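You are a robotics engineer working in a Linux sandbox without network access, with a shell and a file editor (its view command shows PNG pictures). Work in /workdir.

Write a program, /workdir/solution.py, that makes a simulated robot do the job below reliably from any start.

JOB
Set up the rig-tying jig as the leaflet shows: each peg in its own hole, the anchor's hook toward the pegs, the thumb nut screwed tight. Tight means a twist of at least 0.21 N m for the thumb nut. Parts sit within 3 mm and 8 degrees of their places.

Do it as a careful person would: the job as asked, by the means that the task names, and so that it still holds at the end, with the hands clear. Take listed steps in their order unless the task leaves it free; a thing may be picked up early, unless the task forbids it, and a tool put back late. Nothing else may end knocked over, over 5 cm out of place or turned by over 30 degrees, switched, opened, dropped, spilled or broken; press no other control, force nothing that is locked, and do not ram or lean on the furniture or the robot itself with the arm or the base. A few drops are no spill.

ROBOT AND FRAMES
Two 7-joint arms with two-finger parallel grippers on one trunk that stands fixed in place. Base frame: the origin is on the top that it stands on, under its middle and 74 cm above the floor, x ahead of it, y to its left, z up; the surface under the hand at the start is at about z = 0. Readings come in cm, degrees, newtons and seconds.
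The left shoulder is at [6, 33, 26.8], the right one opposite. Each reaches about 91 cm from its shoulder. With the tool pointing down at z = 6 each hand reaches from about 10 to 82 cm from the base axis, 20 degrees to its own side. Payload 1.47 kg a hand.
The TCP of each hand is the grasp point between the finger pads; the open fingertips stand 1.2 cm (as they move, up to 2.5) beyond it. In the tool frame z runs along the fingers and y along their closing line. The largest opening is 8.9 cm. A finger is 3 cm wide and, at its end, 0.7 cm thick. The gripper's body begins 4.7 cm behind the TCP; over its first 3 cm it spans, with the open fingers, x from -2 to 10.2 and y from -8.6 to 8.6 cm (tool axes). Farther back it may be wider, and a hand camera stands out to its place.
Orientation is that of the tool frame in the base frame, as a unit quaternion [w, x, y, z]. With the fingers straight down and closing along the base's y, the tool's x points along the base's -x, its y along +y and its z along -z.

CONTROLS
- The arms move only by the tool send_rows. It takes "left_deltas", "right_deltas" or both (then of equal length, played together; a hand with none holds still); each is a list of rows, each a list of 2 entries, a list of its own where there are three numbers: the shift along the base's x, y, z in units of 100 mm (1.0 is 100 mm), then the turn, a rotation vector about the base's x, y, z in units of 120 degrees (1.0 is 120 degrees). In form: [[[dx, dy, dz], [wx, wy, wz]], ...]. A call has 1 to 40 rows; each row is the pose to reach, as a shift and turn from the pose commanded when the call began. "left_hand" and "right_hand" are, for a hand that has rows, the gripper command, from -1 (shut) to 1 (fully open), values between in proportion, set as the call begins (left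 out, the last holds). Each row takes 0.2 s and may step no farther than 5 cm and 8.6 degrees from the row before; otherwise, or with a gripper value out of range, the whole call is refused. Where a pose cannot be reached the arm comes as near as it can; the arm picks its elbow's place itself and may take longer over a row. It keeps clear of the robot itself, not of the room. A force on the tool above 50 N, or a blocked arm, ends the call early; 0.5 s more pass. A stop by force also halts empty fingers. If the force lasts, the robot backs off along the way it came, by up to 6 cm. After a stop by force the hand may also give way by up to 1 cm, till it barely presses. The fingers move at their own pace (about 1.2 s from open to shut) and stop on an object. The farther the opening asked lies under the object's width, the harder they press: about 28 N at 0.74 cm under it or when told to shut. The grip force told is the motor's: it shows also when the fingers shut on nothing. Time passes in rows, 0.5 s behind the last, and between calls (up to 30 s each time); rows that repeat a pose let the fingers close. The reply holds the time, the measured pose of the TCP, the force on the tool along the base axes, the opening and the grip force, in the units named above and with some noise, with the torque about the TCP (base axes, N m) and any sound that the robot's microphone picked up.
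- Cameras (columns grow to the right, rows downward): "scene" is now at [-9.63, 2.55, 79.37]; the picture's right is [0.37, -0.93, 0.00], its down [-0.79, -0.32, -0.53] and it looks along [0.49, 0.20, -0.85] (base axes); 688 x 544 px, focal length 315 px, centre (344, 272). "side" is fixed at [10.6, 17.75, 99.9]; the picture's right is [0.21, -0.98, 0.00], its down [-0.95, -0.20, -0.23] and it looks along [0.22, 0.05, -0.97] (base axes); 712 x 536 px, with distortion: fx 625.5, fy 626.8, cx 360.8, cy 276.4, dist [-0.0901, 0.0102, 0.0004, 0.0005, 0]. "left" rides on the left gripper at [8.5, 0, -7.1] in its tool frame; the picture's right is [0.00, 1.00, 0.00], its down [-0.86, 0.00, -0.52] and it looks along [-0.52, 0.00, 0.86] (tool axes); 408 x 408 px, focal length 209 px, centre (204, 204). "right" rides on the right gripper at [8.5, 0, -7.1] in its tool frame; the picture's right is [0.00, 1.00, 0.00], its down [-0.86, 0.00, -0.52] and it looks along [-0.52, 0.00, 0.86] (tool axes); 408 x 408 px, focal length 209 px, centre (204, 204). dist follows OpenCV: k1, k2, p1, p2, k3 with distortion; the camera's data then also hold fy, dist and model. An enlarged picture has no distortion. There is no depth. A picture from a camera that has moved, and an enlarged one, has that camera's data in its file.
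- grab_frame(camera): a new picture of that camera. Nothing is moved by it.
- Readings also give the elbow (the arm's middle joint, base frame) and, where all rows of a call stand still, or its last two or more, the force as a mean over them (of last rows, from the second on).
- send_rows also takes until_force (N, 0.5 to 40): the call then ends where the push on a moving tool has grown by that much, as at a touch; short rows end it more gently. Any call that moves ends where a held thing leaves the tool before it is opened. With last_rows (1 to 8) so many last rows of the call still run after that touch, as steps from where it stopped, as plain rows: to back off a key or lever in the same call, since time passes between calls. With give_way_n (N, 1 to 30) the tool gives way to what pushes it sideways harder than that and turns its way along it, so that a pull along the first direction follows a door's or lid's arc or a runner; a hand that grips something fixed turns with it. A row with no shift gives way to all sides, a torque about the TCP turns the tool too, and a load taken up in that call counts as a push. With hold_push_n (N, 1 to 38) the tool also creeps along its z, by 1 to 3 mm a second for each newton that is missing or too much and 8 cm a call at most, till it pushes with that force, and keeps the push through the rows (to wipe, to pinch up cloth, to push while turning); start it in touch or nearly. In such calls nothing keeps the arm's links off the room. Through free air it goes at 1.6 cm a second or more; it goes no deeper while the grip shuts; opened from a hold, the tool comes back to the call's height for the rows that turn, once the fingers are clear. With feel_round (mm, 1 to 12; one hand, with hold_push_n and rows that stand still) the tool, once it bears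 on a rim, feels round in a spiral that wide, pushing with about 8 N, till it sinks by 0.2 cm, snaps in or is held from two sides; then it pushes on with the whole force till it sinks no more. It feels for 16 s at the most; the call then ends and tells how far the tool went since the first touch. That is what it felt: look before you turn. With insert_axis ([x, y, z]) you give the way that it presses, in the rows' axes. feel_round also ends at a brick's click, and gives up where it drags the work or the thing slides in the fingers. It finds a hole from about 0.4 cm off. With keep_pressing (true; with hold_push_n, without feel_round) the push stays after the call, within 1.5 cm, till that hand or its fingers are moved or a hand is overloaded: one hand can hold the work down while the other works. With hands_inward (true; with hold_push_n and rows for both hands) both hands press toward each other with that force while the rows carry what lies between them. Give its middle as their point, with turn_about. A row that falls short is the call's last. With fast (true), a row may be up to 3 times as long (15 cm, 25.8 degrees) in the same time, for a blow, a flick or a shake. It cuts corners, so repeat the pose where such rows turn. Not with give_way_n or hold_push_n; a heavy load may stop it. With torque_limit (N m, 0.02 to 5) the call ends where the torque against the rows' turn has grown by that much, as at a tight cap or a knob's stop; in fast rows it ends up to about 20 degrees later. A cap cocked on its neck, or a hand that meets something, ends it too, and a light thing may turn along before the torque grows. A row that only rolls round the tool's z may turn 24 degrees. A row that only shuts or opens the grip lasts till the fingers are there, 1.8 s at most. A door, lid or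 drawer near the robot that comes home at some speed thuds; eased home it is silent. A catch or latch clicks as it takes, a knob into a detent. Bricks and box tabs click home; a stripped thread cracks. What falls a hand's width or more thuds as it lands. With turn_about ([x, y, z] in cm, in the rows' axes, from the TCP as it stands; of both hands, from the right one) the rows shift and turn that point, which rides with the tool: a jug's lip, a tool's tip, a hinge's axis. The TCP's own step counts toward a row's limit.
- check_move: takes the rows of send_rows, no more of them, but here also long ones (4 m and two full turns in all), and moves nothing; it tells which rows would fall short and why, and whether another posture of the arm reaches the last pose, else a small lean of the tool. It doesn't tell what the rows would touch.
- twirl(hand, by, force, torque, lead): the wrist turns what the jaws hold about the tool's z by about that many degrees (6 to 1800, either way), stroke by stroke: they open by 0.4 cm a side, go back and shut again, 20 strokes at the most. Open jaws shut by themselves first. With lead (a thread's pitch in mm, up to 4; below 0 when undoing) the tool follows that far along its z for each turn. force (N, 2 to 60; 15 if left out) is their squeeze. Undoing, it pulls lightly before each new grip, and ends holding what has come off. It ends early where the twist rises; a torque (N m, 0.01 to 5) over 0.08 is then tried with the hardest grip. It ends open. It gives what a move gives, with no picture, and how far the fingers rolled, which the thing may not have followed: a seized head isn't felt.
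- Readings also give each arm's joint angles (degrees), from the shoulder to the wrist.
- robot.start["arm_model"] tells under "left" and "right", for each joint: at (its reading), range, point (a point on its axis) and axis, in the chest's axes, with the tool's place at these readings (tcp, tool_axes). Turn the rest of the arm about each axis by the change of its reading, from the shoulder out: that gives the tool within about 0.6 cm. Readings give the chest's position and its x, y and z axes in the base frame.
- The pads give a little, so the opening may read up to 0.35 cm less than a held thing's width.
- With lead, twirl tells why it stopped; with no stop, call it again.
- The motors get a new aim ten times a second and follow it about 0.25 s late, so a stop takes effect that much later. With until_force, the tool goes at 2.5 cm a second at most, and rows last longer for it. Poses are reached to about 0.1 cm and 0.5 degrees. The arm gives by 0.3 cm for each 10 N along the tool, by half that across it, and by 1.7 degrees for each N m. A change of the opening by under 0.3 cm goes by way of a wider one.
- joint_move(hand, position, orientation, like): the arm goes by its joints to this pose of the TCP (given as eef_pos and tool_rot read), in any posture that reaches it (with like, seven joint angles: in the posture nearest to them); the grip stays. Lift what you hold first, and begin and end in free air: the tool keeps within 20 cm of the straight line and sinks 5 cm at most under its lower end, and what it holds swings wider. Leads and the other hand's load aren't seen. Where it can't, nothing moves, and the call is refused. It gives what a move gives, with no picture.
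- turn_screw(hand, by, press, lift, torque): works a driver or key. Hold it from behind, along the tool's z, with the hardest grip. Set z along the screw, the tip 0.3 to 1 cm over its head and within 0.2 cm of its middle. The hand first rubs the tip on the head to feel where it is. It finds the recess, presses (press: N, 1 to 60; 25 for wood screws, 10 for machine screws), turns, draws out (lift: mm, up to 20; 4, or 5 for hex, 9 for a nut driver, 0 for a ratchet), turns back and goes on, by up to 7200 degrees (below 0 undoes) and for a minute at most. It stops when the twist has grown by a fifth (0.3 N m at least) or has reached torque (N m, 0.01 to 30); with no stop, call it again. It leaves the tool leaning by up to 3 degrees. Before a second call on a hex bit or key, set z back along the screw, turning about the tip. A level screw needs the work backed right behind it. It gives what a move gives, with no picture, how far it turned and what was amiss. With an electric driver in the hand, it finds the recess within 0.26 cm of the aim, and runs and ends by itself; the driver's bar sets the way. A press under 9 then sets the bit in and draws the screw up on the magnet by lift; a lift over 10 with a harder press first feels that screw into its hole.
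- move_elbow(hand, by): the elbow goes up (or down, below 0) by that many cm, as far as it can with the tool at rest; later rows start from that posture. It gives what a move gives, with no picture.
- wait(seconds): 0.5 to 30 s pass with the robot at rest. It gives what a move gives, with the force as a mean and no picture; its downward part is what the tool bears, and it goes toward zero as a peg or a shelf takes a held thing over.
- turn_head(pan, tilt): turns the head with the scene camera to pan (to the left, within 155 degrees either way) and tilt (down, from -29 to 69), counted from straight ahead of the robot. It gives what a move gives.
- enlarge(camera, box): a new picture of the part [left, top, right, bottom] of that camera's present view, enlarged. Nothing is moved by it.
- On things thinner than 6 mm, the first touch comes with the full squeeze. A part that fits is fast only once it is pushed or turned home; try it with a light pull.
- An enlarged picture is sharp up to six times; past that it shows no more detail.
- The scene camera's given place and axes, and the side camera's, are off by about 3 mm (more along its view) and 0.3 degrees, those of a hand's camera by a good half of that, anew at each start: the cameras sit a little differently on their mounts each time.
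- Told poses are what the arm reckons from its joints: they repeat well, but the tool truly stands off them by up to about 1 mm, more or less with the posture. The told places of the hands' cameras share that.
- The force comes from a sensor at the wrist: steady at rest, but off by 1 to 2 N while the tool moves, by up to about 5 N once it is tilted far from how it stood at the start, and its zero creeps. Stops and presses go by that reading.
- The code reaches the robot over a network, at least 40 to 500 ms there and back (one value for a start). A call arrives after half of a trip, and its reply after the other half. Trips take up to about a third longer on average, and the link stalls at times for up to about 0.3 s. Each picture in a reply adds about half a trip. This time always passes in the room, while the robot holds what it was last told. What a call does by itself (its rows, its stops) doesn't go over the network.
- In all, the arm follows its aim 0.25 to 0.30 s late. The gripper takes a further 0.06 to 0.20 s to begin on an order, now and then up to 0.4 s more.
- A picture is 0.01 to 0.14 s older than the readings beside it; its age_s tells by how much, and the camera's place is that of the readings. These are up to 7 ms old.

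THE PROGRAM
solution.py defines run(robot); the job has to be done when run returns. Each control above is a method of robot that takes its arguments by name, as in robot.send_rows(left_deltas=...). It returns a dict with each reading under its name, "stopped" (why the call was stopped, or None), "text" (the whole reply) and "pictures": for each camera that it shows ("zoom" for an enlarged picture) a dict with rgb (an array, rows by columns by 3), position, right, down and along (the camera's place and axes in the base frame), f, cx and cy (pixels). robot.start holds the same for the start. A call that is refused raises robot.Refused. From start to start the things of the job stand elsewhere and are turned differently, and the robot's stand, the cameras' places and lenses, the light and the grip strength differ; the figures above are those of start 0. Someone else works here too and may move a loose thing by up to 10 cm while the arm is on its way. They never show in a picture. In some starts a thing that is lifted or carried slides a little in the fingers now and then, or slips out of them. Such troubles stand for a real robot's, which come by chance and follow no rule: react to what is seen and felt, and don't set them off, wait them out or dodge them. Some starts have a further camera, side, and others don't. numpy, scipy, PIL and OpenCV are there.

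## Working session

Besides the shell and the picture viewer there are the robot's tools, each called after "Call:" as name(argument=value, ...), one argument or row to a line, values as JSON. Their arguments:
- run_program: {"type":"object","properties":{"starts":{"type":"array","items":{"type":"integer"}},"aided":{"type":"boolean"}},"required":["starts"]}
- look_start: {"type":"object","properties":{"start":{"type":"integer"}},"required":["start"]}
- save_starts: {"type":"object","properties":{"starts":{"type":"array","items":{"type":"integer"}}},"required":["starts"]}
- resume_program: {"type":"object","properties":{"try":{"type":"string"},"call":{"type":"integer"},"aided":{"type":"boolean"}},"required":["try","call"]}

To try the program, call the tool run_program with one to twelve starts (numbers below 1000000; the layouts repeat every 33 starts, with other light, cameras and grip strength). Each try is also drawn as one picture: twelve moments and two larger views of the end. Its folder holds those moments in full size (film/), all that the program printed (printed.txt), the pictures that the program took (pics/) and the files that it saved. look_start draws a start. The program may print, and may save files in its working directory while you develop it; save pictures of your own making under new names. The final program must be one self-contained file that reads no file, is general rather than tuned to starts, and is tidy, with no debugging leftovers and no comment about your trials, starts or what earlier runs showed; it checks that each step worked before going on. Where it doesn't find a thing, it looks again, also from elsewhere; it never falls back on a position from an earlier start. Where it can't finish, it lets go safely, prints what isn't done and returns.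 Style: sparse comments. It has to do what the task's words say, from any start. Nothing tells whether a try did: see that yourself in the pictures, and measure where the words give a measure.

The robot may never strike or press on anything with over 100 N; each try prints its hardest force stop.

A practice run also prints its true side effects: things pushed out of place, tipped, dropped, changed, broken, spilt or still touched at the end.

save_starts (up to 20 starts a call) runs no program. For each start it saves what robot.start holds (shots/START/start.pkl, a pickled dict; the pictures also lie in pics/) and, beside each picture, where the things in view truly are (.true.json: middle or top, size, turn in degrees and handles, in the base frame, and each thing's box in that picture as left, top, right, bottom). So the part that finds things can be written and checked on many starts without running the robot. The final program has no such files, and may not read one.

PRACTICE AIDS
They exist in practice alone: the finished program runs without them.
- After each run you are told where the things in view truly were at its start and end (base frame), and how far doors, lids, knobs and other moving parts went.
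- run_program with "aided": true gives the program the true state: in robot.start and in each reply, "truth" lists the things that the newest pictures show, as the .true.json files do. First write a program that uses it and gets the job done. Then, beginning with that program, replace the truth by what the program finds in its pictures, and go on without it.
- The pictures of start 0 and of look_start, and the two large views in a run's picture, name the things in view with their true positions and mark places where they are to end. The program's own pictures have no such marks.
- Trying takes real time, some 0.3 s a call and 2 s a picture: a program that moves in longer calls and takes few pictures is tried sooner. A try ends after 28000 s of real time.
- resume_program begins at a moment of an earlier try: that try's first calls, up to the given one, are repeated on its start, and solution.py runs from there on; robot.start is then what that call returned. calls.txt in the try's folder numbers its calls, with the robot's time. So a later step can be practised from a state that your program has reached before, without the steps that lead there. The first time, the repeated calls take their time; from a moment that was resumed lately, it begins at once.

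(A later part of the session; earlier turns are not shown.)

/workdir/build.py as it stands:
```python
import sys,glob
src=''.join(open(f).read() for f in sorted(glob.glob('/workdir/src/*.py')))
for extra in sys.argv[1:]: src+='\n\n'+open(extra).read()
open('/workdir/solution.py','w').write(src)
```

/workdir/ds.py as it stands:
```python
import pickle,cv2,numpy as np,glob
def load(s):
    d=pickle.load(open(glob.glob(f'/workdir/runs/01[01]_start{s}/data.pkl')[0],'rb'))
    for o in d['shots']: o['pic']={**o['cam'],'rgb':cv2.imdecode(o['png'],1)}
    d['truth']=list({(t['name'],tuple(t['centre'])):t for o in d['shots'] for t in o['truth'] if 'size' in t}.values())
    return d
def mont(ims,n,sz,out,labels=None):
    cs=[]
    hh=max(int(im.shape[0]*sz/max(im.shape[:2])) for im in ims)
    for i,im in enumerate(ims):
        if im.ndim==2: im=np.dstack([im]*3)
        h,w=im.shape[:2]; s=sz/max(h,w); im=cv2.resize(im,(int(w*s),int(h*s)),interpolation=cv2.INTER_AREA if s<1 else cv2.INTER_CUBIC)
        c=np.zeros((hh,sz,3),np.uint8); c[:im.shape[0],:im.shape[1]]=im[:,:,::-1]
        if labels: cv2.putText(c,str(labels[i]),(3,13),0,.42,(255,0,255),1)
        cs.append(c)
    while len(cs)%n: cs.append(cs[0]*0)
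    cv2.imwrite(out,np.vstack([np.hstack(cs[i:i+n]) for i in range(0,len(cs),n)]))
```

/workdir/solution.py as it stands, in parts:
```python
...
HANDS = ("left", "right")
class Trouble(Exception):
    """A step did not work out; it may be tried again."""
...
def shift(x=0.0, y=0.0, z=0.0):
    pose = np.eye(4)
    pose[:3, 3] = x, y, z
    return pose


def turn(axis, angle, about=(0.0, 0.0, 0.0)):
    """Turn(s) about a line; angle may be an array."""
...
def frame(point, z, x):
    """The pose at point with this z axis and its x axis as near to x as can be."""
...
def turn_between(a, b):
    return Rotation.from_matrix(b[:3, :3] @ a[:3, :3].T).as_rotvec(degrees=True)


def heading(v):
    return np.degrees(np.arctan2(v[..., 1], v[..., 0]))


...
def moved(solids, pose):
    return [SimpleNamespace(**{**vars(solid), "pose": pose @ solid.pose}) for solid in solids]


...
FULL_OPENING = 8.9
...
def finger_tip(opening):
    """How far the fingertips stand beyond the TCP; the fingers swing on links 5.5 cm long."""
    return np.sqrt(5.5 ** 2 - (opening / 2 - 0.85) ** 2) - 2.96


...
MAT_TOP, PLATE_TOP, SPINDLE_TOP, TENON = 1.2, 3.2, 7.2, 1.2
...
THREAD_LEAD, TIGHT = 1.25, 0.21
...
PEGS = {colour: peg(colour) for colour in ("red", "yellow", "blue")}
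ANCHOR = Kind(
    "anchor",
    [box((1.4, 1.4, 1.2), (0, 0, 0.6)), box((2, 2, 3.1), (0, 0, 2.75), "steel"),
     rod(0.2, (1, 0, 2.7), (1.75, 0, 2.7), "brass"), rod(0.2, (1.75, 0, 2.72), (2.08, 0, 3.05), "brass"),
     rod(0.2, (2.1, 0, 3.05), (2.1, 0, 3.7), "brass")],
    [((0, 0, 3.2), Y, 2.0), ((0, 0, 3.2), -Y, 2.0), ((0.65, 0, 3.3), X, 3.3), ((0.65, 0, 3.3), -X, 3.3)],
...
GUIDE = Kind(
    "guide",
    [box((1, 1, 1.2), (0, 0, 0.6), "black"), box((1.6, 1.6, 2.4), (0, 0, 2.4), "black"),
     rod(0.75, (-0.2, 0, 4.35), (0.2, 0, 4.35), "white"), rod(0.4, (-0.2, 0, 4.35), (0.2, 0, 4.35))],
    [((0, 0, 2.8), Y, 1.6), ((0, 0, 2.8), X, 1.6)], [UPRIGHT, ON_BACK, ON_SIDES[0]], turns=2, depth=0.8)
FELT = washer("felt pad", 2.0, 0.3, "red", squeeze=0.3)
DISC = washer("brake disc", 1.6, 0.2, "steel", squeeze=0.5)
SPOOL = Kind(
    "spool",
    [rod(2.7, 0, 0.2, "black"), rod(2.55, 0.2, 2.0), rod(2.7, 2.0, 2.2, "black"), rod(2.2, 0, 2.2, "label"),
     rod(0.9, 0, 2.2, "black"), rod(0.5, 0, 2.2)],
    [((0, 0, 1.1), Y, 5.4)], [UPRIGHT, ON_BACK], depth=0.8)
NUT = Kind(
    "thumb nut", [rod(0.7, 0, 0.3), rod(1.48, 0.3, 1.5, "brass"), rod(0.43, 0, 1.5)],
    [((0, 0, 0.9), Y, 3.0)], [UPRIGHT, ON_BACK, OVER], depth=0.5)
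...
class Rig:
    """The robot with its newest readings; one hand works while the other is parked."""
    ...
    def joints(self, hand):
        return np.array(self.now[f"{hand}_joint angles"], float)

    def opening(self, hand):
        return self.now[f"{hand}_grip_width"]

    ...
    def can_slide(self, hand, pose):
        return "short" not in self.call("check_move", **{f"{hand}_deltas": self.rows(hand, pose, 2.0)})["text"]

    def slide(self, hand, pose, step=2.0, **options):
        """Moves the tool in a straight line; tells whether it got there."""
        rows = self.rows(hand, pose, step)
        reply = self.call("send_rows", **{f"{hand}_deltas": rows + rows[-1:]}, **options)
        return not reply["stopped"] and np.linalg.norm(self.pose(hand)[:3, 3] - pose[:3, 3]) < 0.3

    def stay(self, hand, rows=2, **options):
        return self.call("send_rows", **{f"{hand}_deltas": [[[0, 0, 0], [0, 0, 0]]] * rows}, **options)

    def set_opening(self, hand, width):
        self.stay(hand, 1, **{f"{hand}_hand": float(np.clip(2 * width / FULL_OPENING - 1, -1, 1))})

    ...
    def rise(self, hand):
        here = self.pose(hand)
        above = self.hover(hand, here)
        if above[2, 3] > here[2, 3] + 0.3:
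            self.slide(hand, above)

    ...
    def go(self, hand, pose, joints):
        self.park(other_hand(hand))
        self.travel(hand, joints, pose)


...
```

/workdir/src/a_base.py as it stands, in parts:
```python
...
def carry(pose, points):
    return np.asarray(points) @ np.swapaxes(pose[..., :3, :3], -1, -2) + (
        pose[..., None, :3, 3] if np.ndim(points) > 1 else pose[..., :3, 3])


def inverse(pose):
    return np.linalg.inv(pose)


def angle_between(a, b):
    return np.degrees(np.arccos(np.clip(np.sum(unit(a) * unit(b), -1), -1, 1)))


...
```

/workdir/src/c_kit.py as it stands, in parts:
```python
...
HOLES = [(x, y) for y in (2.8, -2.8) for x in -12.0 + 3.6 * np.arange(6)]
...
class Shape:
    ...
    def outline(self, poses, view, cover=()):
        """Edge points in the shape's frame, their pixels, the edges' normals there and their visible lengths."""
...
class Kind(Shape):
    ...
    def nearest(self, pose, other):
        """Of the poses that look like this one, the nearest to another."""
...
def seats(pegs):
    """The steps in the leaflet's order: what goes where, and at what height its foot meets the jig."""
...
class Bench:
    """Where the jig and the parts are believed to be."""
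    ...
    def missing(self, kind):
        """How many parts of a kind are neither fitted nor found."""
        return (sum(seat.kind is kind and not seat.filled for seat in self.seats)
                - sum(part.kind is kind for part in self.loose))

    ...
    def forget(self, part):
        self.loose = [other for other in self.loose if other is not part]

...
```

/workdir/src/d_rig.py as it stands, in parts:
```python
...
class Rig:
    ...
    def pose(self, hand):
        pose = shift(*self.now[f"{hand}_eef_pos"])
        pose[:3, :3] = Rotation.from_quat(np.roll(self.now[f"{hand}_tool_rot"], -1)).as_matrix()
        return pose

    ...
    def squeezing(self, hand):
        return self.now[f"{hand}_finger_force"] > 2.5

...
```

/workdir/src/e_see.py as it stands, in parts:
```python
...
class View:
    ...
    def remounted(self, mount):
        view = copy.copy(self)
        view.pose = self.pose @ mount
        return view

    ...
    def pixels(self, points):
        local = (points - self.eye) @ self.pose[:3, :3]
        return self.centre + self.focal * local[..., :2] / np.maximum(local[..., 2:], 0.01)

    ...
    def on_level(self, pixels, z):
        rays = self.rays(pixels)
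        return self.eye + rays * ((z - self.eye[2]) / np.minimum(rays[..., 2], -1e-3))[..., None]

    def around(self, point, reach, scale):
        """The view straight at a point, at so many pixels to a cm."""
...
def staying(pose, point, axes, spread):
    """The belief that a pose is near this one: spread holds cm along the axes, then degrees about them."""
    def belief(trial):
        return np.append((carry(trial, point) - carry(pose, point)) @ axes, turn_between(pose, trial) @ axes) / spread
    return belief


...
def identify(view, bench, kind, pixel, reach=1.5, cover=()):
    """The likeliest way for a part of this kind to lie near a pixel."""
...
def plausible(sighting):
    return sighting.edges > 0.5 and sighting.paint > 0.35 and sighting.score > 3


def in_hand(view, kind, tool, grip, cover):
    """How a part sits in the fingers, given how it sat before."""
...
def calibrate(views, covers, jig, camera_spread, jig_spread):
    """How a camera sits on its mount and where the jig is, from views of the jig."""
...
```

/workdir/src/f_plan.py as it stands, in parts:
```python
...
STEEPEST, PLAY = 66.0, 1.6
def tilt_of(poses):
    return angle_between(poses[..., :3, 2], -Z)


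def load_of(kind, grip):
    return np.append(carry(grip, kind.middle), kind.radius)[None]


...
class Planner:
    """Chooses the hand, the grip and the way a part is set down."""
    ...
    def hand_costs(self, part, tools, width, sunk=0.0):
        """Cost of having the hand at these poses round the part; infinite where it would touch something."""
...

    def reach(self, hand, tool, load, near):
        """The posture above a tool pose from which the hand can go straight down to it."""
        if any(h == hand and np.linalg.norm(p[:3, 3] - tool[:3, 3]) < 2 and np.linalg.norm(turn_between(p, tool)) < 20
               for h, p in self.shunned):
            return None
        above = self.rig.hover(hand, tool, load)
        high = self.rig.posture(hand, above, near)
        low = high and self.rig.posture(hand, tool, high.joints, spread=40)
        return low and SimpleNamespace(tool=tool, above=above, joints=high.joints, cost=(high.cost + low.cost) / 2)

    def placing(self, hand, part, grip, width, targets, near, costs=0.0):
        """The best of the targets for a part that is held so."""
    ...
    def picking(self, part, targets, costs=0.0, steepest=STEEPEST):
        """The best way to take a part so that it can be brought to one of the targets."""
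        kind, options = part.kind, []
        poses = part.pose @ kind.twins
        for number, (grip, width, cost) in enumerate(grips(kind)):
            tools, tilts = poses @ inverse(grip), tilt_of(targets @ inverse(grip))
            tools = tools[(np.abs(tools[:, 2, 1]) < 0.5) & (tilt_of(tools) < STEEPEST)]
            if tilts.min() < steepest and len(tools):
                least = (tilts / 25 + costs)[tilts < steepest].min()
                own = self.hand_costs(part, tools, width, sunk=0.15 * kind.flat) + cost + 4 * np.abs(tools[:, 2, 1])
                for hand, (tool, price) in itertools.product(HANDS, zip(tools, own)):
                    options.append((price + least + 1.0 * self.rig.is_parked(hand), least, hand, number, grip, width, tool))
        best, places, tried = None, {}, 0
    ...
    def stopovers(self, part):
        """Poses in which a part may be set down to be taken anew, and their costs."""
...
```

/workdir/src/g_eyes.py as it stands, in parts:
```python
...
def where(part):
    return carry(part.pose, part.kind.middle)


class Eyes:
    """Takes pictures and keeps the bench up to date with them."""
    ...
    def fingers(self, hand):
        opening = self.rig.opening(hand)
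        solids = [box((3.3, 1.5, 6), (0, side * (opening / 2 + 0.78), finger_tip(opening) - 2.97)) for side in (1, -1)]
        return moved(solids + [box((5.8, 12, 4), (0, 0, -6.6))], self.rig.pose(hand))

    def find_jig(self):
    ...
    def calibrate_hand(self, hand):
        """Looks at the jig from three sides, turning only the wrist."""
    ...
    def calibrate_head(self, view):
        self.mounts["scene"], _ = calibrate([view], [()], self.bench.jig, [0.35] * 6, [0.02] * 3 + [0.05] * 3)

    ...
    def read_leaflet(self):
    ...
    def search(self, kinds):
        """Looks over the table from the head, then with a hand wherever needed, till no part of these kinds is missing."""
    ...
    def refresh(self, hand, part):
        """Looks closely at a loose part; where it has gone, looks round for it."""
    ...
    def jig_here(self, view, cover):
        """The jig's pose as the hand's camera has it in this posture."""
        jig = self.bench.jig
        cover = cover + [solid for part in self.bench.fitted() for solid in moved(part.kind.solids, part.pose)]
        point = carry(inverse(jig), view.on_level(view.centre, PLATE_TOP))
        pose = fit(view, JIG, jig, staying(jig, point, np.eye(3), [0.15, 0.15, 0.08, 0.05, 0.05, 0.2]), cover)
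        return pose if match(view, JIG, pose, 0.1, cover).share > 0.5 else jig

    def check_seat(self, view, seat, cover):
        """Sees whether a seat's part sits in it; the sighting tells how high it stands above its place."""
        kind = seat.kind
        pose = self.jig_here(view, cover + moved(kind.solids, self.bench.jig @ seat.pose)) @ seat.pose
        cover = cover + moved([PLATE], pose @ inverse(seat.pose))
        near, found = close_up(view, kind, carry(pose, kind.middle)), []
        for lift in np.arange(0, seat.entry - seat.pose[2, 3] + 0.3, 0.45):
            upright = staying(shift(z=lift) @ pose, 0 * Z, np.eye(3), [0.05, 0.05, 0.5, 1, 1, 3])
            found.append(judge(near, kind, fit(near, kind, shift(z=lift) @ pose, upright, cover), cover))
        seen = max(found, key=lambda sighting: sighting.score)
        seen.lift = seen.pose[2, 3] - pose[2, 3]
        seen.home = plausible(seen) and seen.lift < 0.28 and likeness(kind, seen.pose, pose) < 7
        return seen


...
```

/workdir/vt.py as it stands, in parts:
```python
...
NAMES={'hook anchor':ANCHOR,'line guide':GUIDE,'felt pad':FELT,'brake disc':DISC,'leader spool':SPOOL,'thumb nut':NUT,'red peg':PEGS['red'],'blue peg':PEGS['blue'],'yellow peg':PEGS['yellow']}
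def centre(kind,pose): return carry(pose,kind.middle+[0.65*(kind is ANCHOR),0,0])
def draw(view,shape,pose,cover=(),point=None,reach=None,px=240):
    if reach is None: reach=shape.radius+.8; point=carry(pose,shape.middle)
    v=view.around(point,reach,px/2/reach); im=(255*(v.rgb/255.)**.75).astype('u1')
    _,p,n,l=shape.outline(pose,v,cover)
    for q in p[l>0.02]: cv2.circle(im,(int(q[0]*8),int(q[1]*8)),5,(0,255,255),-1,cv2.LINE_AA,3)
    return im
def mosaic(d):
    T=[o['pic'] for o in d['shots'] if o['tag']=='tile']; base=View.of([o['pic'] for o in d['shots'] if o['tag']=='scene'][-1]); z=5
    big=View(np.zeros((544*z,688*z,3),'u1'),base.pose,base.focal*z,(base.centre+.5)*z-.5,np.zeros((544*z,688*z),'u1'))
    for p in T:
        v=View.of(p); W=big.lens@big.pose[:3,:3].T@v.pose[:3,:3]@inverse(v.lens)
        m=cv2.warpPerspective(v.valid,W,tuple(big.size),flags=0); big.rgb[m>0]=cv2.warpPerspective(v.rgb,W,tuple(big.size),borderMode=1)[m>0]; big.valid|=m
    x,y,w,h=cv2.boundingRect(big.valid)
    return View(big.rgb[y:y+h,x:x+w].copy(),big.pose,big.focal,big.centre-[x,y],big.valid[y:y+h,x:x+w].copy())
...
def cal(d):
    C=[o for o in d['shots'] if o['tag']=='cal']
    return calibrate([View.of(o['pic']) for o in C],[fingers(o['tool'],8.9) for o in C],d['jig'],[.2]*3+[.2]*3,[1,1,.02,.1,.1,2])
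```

```bash
cd /workdir && cat > t_dbg.py <<'E'
import sys,pickle
exec(open('vt.py').read())
pegs={HOLES[0]:'red',HOLES[3]:'yellow',HOLES[5]:'red',HOLES[7]:'blue',HOLES[10]:'blue'}
s=int(sys.argv[1]); name=sys.argv[2]
d=ds.load(s); bench=Bench(); mount,bench.jig=cal(d); bench.seats=seats(pegs)
m=mosaic(d); m=m.remounted(calibrate([m],[()],bench.jig,[.35]*6,[.02]*3+[.05]*3)[0])
_j=judge; J=[]
def judge(*a):
    r=_j(*a); r.raw=r.score; J.append(r); return r
ims=[]
for t in d['truth']:
    if t['name']==name:
        k=NAMES[name]; J.clear()
        r=identify(m,bench,k,m.pixels(np.array(t['centre'])),2.2)
        print(t['centre'],carry(inverse(bench.jig),t['centre']),t['tilt'],t['yaw'])
        for j in J:
            print('  ',centre(k,j.pose)-t['centre'],'tilt %.0f raw %.1f score %.1f e %.2f p %.2f'%(angle_between(j.pose[:3,2],Z),j.raw,j.score,j.edges,j.paint)); ims.append(draw(m,k,j.pose,px=160))
ds.mont(ims,8,160,'v/a.png')
E
python t_dbg.py 5 'brake disc'; python t_dbg.py 19 'yellow peg'; python t_dbg.py 19 'hook anchor'
```

```text
[42.2, -4.0, 2.2] [ 6.96 11.91  2.19] 0 -90.0
   [ 0.11 -0.05  0.  ] tilt 0 raw 12.7 score 12.7 e 0.79 p 0.87
   [ 0.71 -0.1  -0.87] tilt 1 raw 13.7 score 12.5 e 0.84 p 0.86
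   [ 0.09 -0.04  0.04] tilt 2 raw 12.7 score 12.0 e 0.80 p 0.87
   [ 0.5  -0.11 -0.49] tilt 15 raw 9.2 score 6.5 e 0.59 p 0.84
   [-0.13 -0.06  0.48] tilt 18 raw 7.9 score 7.4 e 0.53 p 0.79
[50.6, 19.6, 3.5] [-16.68  20.36   3.49] 0 104.0
   [ 0.99  0.26 -1.27] tilt 0 raw 12.0 score 12.0 e 0.79 p 0.87
   [ 0.03 -0.04 -0.07] tilt 0 raw 11.4 score 11.4 e 0.77 p 0.86
   [ 1.98  0.57 -1.27] tilt 180 raw 7.3 score 7.3 e 0.50 p 0.90
   [ 1.01  0.27 -0.07] tilt 180 raw 7.6 score 5.3 e 0.51 p 0.89
   [ 2.46  0.73 -2.8 ] tilt 90 raw 3.7 score 2.5 e 0.35 p 0.76
   [ 1.48  0.41 -1.6 ] tilt 90 raw 3.9 score 2.7 e 0.37 p 0.75
   [ 2.11  0.65 -2.8 ] tilt 90 raw 5.8 score 3.7 e 0.41 p 0.88
   [ 1.1   0.34 -1.6 ] tilt 90 raw 5.0 score 3.5 e 0.38 p 0.86
   [ 1.45  0.41 -1.27] tilt 13 raw 7.2 score 6.7 e 0.59 p 0.91
   [ 0.48  0.1  -0.06] tilt 10 raw 6.7 score 6.3 e 0.56 p 0.84
   [ 2.77  0.84 -2.51] tilt 73 raw 6.9 score 6.5 e 0.53 p 0.91
   [ 1.79  0.52 -1.29] tilt 72 raw 7.0 score 4.5 e 0.55 p 0.90
[32.8, 38.6, 1.5] [-35.65   2.53   1.48] 106 13.0
   [ 0.29  0.53 -0.52] tilt 90 raw 7.8 score 6.9 e 0.48 p 0.64
   [-0.34 -0.06  0.68] tilt 90 raw 7.4 score 5.2 e 0.47 p 0.61
   [-0.44  0.6   0.13] tilt 90 raw 5.4 score 5.4 e 0.46 p 0.46
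   [-1.08  0.02  1.33] tilt 90 raw 5.3 score 3.7 e 0.46 p 0.44
   [-1.03  0.34 -0.52] tilt 90 raw 5.4 score 5.4 e 0.46 p 0.44
   [-1.67 -0.24  0.68] tilt 90 raw 4.9 score 3.4 e 0.45 p 0.42
   [-0.16  1.59 -0.52] tilt 90 raw 6.3 score 6.3 e 0.40 p 0.73
   [-0.8   1.01  0.68] tilt 90 raw 5.7 score 4.0 e 0.39 p 0.71
   [-0.14  0.49 -0.28] tilt 96 raw 4.2 score 3.6 e 0.40 p 0.57
   [-0.79 -0.19  0.94] tilt 96 raw 5.9 score 3.8 e 0.46 p 0.60
   [-0.48  0.55  0.21] tilt 88 raw 3.5 score 3.3 e 0.39 p 0.49
   [-1.14 -0.05  1.39] tilt 89 raw 4.7 score 3.0 e 0.42 p 0.49
```

```bash
cd /workdir && cat > src/h_job.py <<'E'


# ---------------------------------------------------------------- the job

TRIES = 9
ABOVE_ENTRY, WASHER_DROP = 0.7, 0.6
TWIST = 0.3


def apart(a, b):
    """Distance and angle between two poses."""
    return np.array([np.linalg.norm(a[:3, 3] - b[:3, 3]), np.linalg.norm(turn_between(a, b))])


class Job:
    def __init__(self, robot):
        self.bench = Bench()
        self.rig = Rig(robot, self.bench)
        self.eyes = Eyes(self.rig, self.bench)
        self.planner = Planner(self.rig, self.bench)
        self.hold = None

    def prepare(self):
        rig, eyes = self.rig, self.eyes
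        self.park()
        view = eyes.find_jig()
        for hand in HANDS:
            try:
                eyes.calibrate_hand(hand)
            except Trouble as trouble:
                print(f"The {hand} camera keeps its given place: {trouble}.")
        eyes.calibrate_head(view)
        self.park()
        self.bench.seats = seats(eyes.read_leaflet())

    def park(self):
        for hand in sorted(HANDS, key=lambda hand: self.rig.pose(hand)[2, 3], reverse=True):
            self.rig.park(hand)

    def approach(self, part, targets, costs, steepest):
        """Brings an open hand over a part; gives the plan as a close look corrects it, or None if there is no way."""
        rig, planner = self.rig, self.planner
        for _ in range(4):
            plan = planner.picking(part, targets, costs, steepest)
            if not plan:
                return None
            rig.go(plan.hand, plan.above, plan.joints)
            rig.set_opening(plan.hand, plan.width + PLAY)
            before = part.pose
            self.eyes.refresh(plan.hand, part)
            tool = part.pose @ inverse(before) @ plan.tool
            if (apart(tool, plan.tool) < [1.0, 10]).all() and planner.is_clear(part, tool, plan.width):
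                if rig.can_slide(plan.hand, tool):
                    plan.tool = tool
                    return plan
                planner.shunned.append((plan.hand, plan.tool))
        raise Trouble(f"no grip on the {part.kind.name} held up at a close look")

    def take(self, part, plan):
        rig, hand, kind = self.rig, plan.hand, part.kind
        rig.slide(hand, shift(z=rig.pose(hand)[2, 3] - plan.tool[2, 3]) @ plan.tool)
        rig.slide(hand, plan.tool, step=0.35, until_force=6)
        if apart(rig.pose(hand), plan.tool)[0] > 0.4:
            self.planner.shunned.append((hand, plan.tool))
            raise Trouble(f"the fingers met something on their way to the {kind.name}")
        rig.set_opening(hand, plan.width - kind.squeeze)
        if not rig.squeezing(hand) or not -0.55 < rig.opening(hand) - plan.width < 0.35:
            rig.set_opening(hand, plan.width + PLAY)
            self.planner.shunned.append((hand, plan.tool))
            raise Trouble(f"the fingers did not close well on the {kind.name}")
        grip = inverse(rig.pose(hand)) @ plan.tool @ plan.grip
        grip[1, 3] = plan.grip[1, 3]
        self.hold = SimpleNamespace(hand=hand, part=part, kind=kind, grip=grip, width=plan.width)
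        self.bench.forget(part)
        rig.load[hand] = load_of(kind, grip)
        rig.rise(hand)
        self.inspect()

    def held_pose(self):
        return self.rig.pose(self.hold.hand) @ self.hold.grip

    def inspect(self):
        """Sees how the part sits in the fingers."""
        hold, rig = self.hold, self.rig
        if not rig.squeezing(hold.hand):
            raise Trouble(f"the {hold.kind.name} slipped out of the fingers")
        view = self.eyes.look(hold.hand, carry(self.held_pose(), hold.kind.middle), hold.kind.radius + 1.5)
        seen = in_hand(view, hold.kind, rig.pose(hold.hand), hold.grip, self.eyes.fingers(hold.hand))
        if seen.edges < 0.4:
            raise Trouble(f"the {hold.kind.name} does not sit in the fingers as it should")
        hold.grip = inverse(rig.pose(hold.hand)) @ seen.pose
        rig.load[hold.hand] = load_of(hold.kind, hold.grip)

    def carry_to(self, targets, costs=0.0):
        """Brings the held part over the best of the targets and gives that one."""
        hold, rig = self.hold, self.rig
        for _ in range(4):
            way = self.planner.placing(hold.hand, hold.part, hold.grip, hold.width, targets, rig.joints(hold.hand), costs)
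            if not way:
                break
            rig.go(hold.hand, way.above, way.joints)
            self.inspect()
            tool = way.target @ inverse(hold.grip)
            if (apart(tool, way.tool) < [0.3, 4]).all():
                if rig.can_slide(hold.hand, tool):
                    return way.target
                self.planner.shunned.append((hold.hand, way.tool))
        raise Trouble(f"the {hold.kind.name} can't be put there as it is held")

    def let_go(self):
        hold, self.hold = self.hold, None
        self.rig.load[hold.hand] = self.rig.load[hold.hand][:0]
        self.rig.set_opening(hold.hand, hold.width + PLAY)
        self.rig.rise(hold.hand)

    def set_down(self, target):
        """Puts the held part down gently, as a loose one."""
        hold, rig = self.hold, self.rig
        tool = target @ inverse(hold.grip)
        rig.slide(hold.hand, shift(z=1.0) @ tool, step=0.5, until_force=6)
        rig.slide(hold.hand, shift(z=-0.3) @ tool, step=0.06, until_force=3)
        hold.part.pose = target
        self.bench.loose.append(hold.part)
        self.let_go()

    def aim(self, seat):
        """Holds the part just over its seat, by sight; gives the pose in which it will be home."""
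        hold, rig, eyes = self.hold, self.rig, self.eyes
        target, raised = self.bench.jig @ seat.pose, shift(z=seat.entry - seat.pose[2, 3] + ABOVE_ENTRY)
        for look in range(5):
            target = hold.kind.nearest(target, self.held_pose())
            tool = raised @ target @ inverse(hold.grip)
            if look and (apart(self.held_pose(), raised @ target) < [0.04, 0.8]).all():
                break
            if look:
                rig.slide(hold.hand, tool, step=0.3)
            else:
                rig.slide(hold.hand, tool, step=0.5, until_force=6)
            self.inspect()
            cover = eyes.fingers(hold.hand) + moved(hold.kind.solids, self.held_pose())
            target = eyes.jig_here(eyes.look(hold.hand, target[:3, 3], 8), cover) @ seat.pose
        return hold.kind.nearest(target, self.held_pose())

    def insert(self, seat):
        """Lowers the held part into its seat, feeling for the hole if it meets the rim."""
        hold, rig = self.hold, self.rig
        rest = WASHER_DROP if hold.kind.flat else 0.85 if hold.kind is NUT else 0.0

        def lower():
            way = self.held_pose()[2, 3] - target[2, 3] - rest + (0 if hold.kind.flat else 0.4)
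            rig.slide(hold.hand, shift(z=-way) @ rig.pose(hold.hand), step=0.1, until_force=4 if hold.kind.flat else 6)
            return self.held_pose()[2, 3] - target[2, 3] - rest < 0.15

        for _ in range(3):
            target = self.aim(seat)
            if lower():
                return
            if not hold.kind.flat:
                rig.stay(hold.hand, hold_push_n=9, feel_round=4, insert_axis=[0, 0, -1])
                if self.held_pose()[2, 3] - target[2, 3] - rest < 0.15 or lower():
                    return
            rig.slide(hold.hand, shift(z=seat.entry + ABOVE_ENTRY - self.held_pose()[2, 3]) @ rig.pose(hold.hand), step=0.3)
        raise Trouble(f"the {hold.kind.name} did not go into its place")

    def screw(self, hand, seat):
        """Turns the nut down till the twist tells that it is tight."""
        rig = self.rig
        self.hold, rig.load[hand] = None, rig.load[hand][:0]
        spindle = (rig.pose(hand) @ shift(z=finger_tip(NUT.pinches[0][2])))[:3, 3]
        spindle[2] = seat.pose[2, 3] + 0.65
        for angle in (360, 1440, 1440, 1440, 1440):
            reply = rig.call("twirl", hand=hand, by=angle, lead=THREAD_LEAD, torque=TWIST)
            if "torque" in (reply["stopped"] or ""):
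                return True
            tool = frame(spindle, -Z, rig.pose(hand)[:3, 0]) @ shift(z=-finger_tip(NUT.pinches[0][2]))
            rig.slide(hand, tool, step=0.1, until_force=6)
        return False

    def confirm(self, hand, seat):
        """Looks whether a seat's part is home; one that stands in it wrongly counts as loose."""
        eyes = self.eyes
        view = eyes.look(hand, carry(self.bench.jig @ seat.pose, seat.kind.middle), seat.kind.radius + 3.5)
        seat.filled = False
        seen = eyes.check_seat(view, seat, eyes.fingers(hand))
        seat.filled = bool(seen.home)
        if plausible(seen) and not seen.home:
            self.bench.loose.append(seen)

    def look_at(self, seat):
        point = carry(self.bench.jig @ seat.pose, seat.kind.middle)
        viewpoint = self.eyes.viewpoint(point, point[None], 18)
        self.rig.go(viewpoint.hand, viewpoint.tool, viewpoint.joints)
        self.rig.set_opening(viewpoint.hand, FULL_OPENING)
        self.confirm(viewpoint.hand, seat)

    def fill(self, seat, attempt):
        """One attempt to bring a part to its seat, or at least to where it can be taken better."""
        bench, kind = self.bench, seat.kind
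        if not any(part.kind is kind for part in bench.loose):
            if attempt:
                self.look_at(seat)
            if seat.filled:
                return
            self.eyes.search([seat.kind] if attempt else [seat.kind for seat in bench.seats])
        parts = [part for part in bench.loose if part.kind is kind]
        if not parts:
            raise Trouble(f"the {kind.name} was not found")
        part = min(parts, key=lambda part: np.linalg.norm(where(part) - carry(bench.jig, seat.pose[:3, 3])))
        targets = bench.jig @ seat.pose @ kind.twins
        steepest = 5 if kind is NUT or kind.flat else STEEPEST if attempt < 2 or kind in PEGS.values() else 20
        plan = self.approach(part, targets, 0.0, steepest)
        if not plan:
            plan = self.approach(part, *self.planner.stopovers(part), STEEPEST)
            if not plan:
                self.planner.shunned.clear()
                bench.forget(part)
                raise Trouble(f"the {kind.name} can't be taken where it lies")
            self.take(part, plan)
            return self.set_down(self.carry_to(*self.planner.stopovers(part)))
        self.take(part, plan)
        self.carry_to(targets)
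        self.insert(seat)
        if kind is NUT:
            seat.tight = self.screw(plan.hand, seat)
            self.rig.set_opening(plan.hand, plan.width + PLAY)
            self.rig.rise(plan.hand)
        else:
            self.let_go()
        self.confirm(plan.hand, seat)

    def recover(self):
        """Leaves both hands empty and over the work."""
        rig, hold = self.rig, self.hold
        if hold and rig.squeezing(hold.hand):
            try:
                rig.rise(hold.hand)
                self.set_down(self.carry_to(*self.planner.stopovers(hold.part)))
            except Trouble:
                if self.hold and rig.squeezing(hold.hand):
                    rig.slide(hold.hand, shift(z=-14) @ rig.pose(hold.hand), step=0.35, until_force=4)
        if self.hold:
            self.let_go()
        for hand in HANDS:
            rig.rise(hand)

    def work(self):
        self.prepare()
        for seat in self.bench.seats:
            for attempt in range(TRIES):
                try:
                    self.fill(seat, attempt)
                except Trouble as trouble:
                    print(f"Trying again: {trouble}.")
                    self.recover()
                if seat.filled:
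                    break
            else:
                raise Trouble(f"the {seat.kind.name} could not be fitted")


def run(robot):
    job = Job(robot)
    try:
        job.work()
        print("The jig is set up.")
    except Trouble as trouble:
        left = ", ".join(seat.kind.name for seat in job.bench.seats if not seat.filled) or "the whole jig"
        print(f"Stopped because {trouble}. Not done: {left}.")
    try:
        job.recover()
        job.park()
    except Trouble as trouble:
        print(f"The hands could not be parked: {trouble}.")
E
python - <<'E'
import re
p='/workdir/src/f_plan.py'; s=open(p).read()
s=s.replace('''    def reach(self, hand, tool, load, near):''','''    def is_clear(self, part, tool, width):
        return self.hand_costs(part, tool[None], width, sunk=0.06 + 0.15 * part.kind.flat)[0] < np.inf

    def reach(self, hand, tool, load, near):''')
s=s.replace('''        poses = part.pose @ kind.twins
''','''        poses = (frame(part.pose[:3, 3], part.pose[:3, 2], [0.01, 0, 1]) if kind.round else part.pose) @ kind.twins
''')
open(p,'w').write(s)
p='/workdir/src/g_eyes.py'; s=open(p).read()
s=s.replace('''        for lift in np.arange(0, seat.entry - seat.pose[2, 3] + 0.3, 0.45):
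            upright = staying(shift(z=lift) @ pose, 0 * Z, np.eye(3), [0.05, 0.05, 0.5, 1, 1, 3])
            found.append(judge(near, kind, fit(near, kind, shift(z=lift) @ pose, upright, cover), cover))
''','''        yaws = [0] if kind.round else range(0, 360 // len(kind.twins), 90)
        for lift, yaw in itertools.product(np.arange(0, seat.entry - seat.pose[2, 3] + 0.3, 0.45), yaws):
            start = pose @ shift(z=lift) @ turn(Z, yaw)
            upright = staying(start, 0 * Z, np.eye(3), [0.05, 0.05, 0.5, 1, 1, 3])
            found.append(judge(near, kind, fit(near, kind, start, upright, cover), cover))
''')
open(p,'w').write(s)
E
cat > dbg.py <<'E'
import time, pickle, traceback
np.set_printoptions(precision=2, suppress=True, linewidth=170)
NAMES = {'hook anchor': ANCHOR, 'line guide': GUIDE, 'felt pad': FELT, 'brake disc': DISC, 'leader spool': SPOOL, 'thumb nut': NUT, 'red peg': PEGS['red'], 'blue peg': PEGS['blue'], 'yellow peg': PEGS['yellow']}
D = SimpleNamespace(log=None, rig=None, n=0, calls=0, truth=[], job=None)
def log(*a):
    if D.log is None: D.log = open('log.txt', 'w')
    D.log.write('%4d %5.0f ' % (D.calls, D.rig.now['t'] if D.rig else 0) + ' '.join(str(x) for x in a) + '\n'); D.log.flush()
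_print = print
def print(*a): _print(*a); log('PRINT', *a)
def centre(kind, pose): return carry(pose, kind.middle + [0.65 * (kind is ANCHOR), 0, 0])
def err(kind, pose):
    c = [t for t in D.truth if NAMES.get(t['name']) is kind and 'size' in t]
    own = 'at %s tilt %.0f yaw %.0f' % (centre(kind, pose), angle_between(pose[:3, 2], Z), heading(pose[:3, 0]))
    if not c: return own
    t = min(c, key=lambda t: np.linalg.norm(centre(kind, pose) - t['centre']))
    return own + ' ERR %s (tilt %s yaw %s)' % (centre(kind, pose) - t['centre'], t['tilt'], t['yaw'])
def snap(tag, view, kind, pose, cover=()):
    D.n += 1
    try:
        reach = kind.radius + 1.2
        v = view.around(carry(pose, kind.middle), reach, 120 / reach); im = (255 * (v.rgb / 255.) ** .75).astype('u1')
        _, p, n, l = kind.outline(pose, v, cover)
        for q in p[l > 0.02]: cv2.circle(im, (int(q[0] * 8), int(q[1] * 8)), 5, (0, 255, 255), -1, cv2.LINE_AA, 3)
        cv2.imwrite('s%03d_%s.jpg' % (D.n, tag), im[..., ::-1])
    except Exception as e: log('snapfail', e)
    return '#%d' % D.n
def keep(tag, view, **more):
    pickle.dump(dict(png=cv2.imencode('.jpg', view.rgb, [cv2.IMWRITE_JPEG_QUALITY, 97])[1], pose=view.pose, focal=view.focal, centre=view.centre, valid=np.packbits(view.valid), jig=D.job.bench.jig, truth=D.truth, **more), open('k%03d_%s.pkl' % (D.n, tag), 'wb'))
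def sc(s): return 'sc %.1f e %.2f p %.2f' % (s.score, s.edges, s.paint)
_call = Rig.call
def call(self, name, **a):
    D.rig = self; D.calls += 1
    try: r = _call(self, name, **a)
    except Trouble as e: log('TROUBLE in', name, e); raise
    if r.get('truth') and 'pictures' in r and r['pictures']: D.truth = r['truth']
    opts = {k: v for k, v in a.items() if k in ('until_force', 'hold_push_n', 'by')}
    if r.get('stopped') or 'hold_push_n' in a or name == 'twirl':
        h = a.get('hand') or ('left' if 'left_deltas' in a else 'right')
        log('  ', name, opts, 'stopped:', str(r.get('stopped'))[:60], 'pos', np.array(r.get(h + '_eef_pos')), 'F', np.array(r.get(h + '_ft_force')), [l for l in r['text'].split('\n') if l.startswith(('fingers rolled', 'sound', 'felt', 'since', 'heard', 'twist'))])
        if name == 'twirl' or 'hold_push_n' in a: open('texts.txt', 'a').write(r['text'] + '\n\n')
    return r
Rig.call = call
def hook(owner, name, after):
    old = getattr(owner, name) if owner else globals()[name]
    def new(*a, **k):
        t0 = time.process_time(); r = old(*a, **k); D.dt = time.process_time() - t0; after(r, *a, **k); return r
    setattr(owner, name, new) if owner else globals().__setitem__(name, new)
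def a_identify(r, view, bench, kind, pixel, reach=1.5, cover=()):
    if reach < 2: log('  refresh', kind.name, err(kind, r.pose), sc(r), snap('ref', view, kind, r.pose, cover)); keep('ref', view, kind=kind.name, pixel=pixel, cover=cover)
hook(None, 'identify', a_identify)
def a_in_hand(r, view, kind, tool, grip, cover):
    g = inverse(tool) @ r.pose
    log('  in_hand', kind.name, 'moved', carry(g, kind.middle) - carry(grip, kind.middle), turn_between(grip, g).round(1), err(kind, r.pose), sc(r), snap('hand', view, kind, r.pose, cover)); keep('hand', view, kind=kind.name, tool=tool, grip=grip, cover=cover)
hook(None, 'in_hand', a_in_hand)
def a_check(r, self, view, seat, cover):
    log('  check', seat.kind.name, 'home', r.home, 'lift %.2f' % r.lift, err(seat.kind, r.pose), sc(r), snap('seat', view, seat.kind, r.pose, cover)); keep('seat', view, kind=seat.kind.name, seat=seat.pose, cover=cover)
hook(Eyes, 'check_seat', a_check)
hook(Eyes, 'jig_here', lambda r, self, view, cover: log('   jig_here', (lambda p: carry(r, p) - carry(self.bench.jig, p))(carry(inverse(self.bench.jig), view.on_level(view.centre, PLATE_TOP))), 'same' * (r is self.bench.jig)))
hook(Eyes, 'calibrate_hand', lambda r, self, hand: log('cal', hand, self.mounts[hand][:3, 3], turn_between(np.eye(4), self.mounts[hand]), 'jig', self.bench.jig[:3, 3], '%.2f' % heading(self.bench.jig[:3, 0])))
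def a_spot(r, self, view, cover=()):
    D.n += 1; log('spot %.1fs #%d' % (D.dt, D.n), 'eye', view.eye, 'missing', [k.name for k in {s.kind for s in self.bench.seats} if self.bench.missing(k) > 0]); keep('spot', view, cover=cover)
    for p in self.bench.loose:
        if not hasattr(p, 'told'): p.told = 1; log('   ', p.kind.name, err(p.kind, p.pose), sc(p))
hook(Eyes, 'spot', a_spot)
hook(Planner, 'picking', lambda r, self, part, targets, *a: log(' plan %.1fs' % D.dt, part.kind.name, 'stopover' * (len(targets) > 24), r and '%s cost %.1f tilt %.0f -> %.0f w %.1f tcp %s' % (r.hand, r.cost, tilt_of(r.tool), tilt_of(r.place.tool), r.width, r.tool[:3, 3])))
hook(Job, 'take', lambda r, self, part, plan: log('  taken, opening', self.rig.opening(plan.hand), 'force', self.rig.now[plan.hand + '_finger_force']))
hook(Job, 'insert', lambda r, self, seat: log('  inserted lift %.2f' % (self.held_pose()[2, 3] - seat.pose[2, 3])))
_fill = Job.fill
def fill(self, seat, attempt): log('FILL', seat.kind.name, attempt); return _fill(self, seat, attempt)
Job.fill = fill
_init = Job.__init__
def init(self, robot): D.job = self; _init(self, robot)
Job.__init__ = init
_run = run
def run(robot):
    try: _run(robot)
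    except Exception: log(traceback.format_exc()); raise
    log('END')
E
python build.py dbg.py && python -c "
exec(open('/workdir/solution.py').read()); print"
```

```text
(no output)
```

Call:
run_program(
  starts=[6],
  aided=true,
)

```text
start 6: the program ran to its end; ended at 974 s after 475 calls; force stops 0; side effects: none; picture: runs/011_start6/film.png
truly, at the start (base frame, cm): red peg middle [47.2, 10.3, 3.5], turned 56.0 degrees; blue peg middle [47.8, 29.8, 3.5], turned -47.0 degrees; yellow peg middle [39.2, 10.7, 3.5], turned 16.0 degrees; blue peg middle [20.8, 6.0, 3.5], turned 149.0 degrees; red peg middle [19.7, 1.1, 3.5], turned -57.0 degrees; hook anchor middle [47.2, 23.5, 3.4], turned 65.0 degrees; line guide middle [48.2, -17.1, 3.8], turned -128.0 degrees; felt pad middle [24.7, -20.5, 2.3], turned -90.0 degrees; leader spool middle [41.9, 5.4, 2.3], turned 89.0 degrees; brake disc middle [42.2, -4.0, 2.2], turned -90.0 degrees; thumb nut middle [49.4, -11.0, 2.0], turned -63.0 degrees; jig leaflet middle [62.7, 3.0, 13.3], turned -90.0 degrees; jig base middle [30.2, 3.0, 4.2], turned -90.0 degrees; jig kit board middle [35.2, 3.0, 1.3], turned -90.0 degrees; green peg middle [29.7, 32.0, 3.6], turned -90.0 degrees
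truly, at the end (base frame, cm): red peg middle [32.9, 15.0, 4.2], turned 28.0 degrees; blue peg middle [27.3, 0.6, 4.2], turned -122.0 degrees; yellow peg middle [32.9, 4.2, 4.2], turned 93.0 degrees; blue peg middle [27.4, 11.4, 4.2], turned 134.0 degrees; red peg middle [33.0, -3.0, 4.2], turned 52.0 degrees; hook anchor middle [30.2, 18.2, 4.1], turned -90.0 degrees; line guide middle [30.1, -6.6, 4.5], turned -90.0 degrees; felt pad middle [30.1, -11.6, 3.3], turned -28.0 degrees; leader spool middle [30.1, -11.6, 4.6], turned 75.0 degrees; brake disc middle [30.1, -11.7, 5.8], turned -111.0 degrees; thumb nut middle [30.1, -11.6, 6.7], turned -87.0 degrees; red boot sock middle [17.7, 54.4, 0.5], its own corners (two of the hem, then the upper outer ends) [[35.7, 50.1, 0.8], [18.3, 62.8, 0.3], [-1.6, 52.8, 0.3], [2.0, 46.5, 1.2]], the middle of its top edge [20.5, 53.3, 0.6], 100% lying open; red boot sock middle [17.7, 48.1, 0.3], its own corners (two of the hem, then the upper outer ends) [[35.8, 43.8, 0.6], [18.3, 56.5, 0.1], [-1.8, 46.6, 0.2], [2.0, 40.0, 0.6]], the middle of its top edge [20.5, 47.0, 0.2], 100% lying open
Trying again: the guide did not go into its place.
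Trying again: the fingers did not close well on the thumb nut.
Trying again: the thumb nut is not where it was.
The jig is set up.
```

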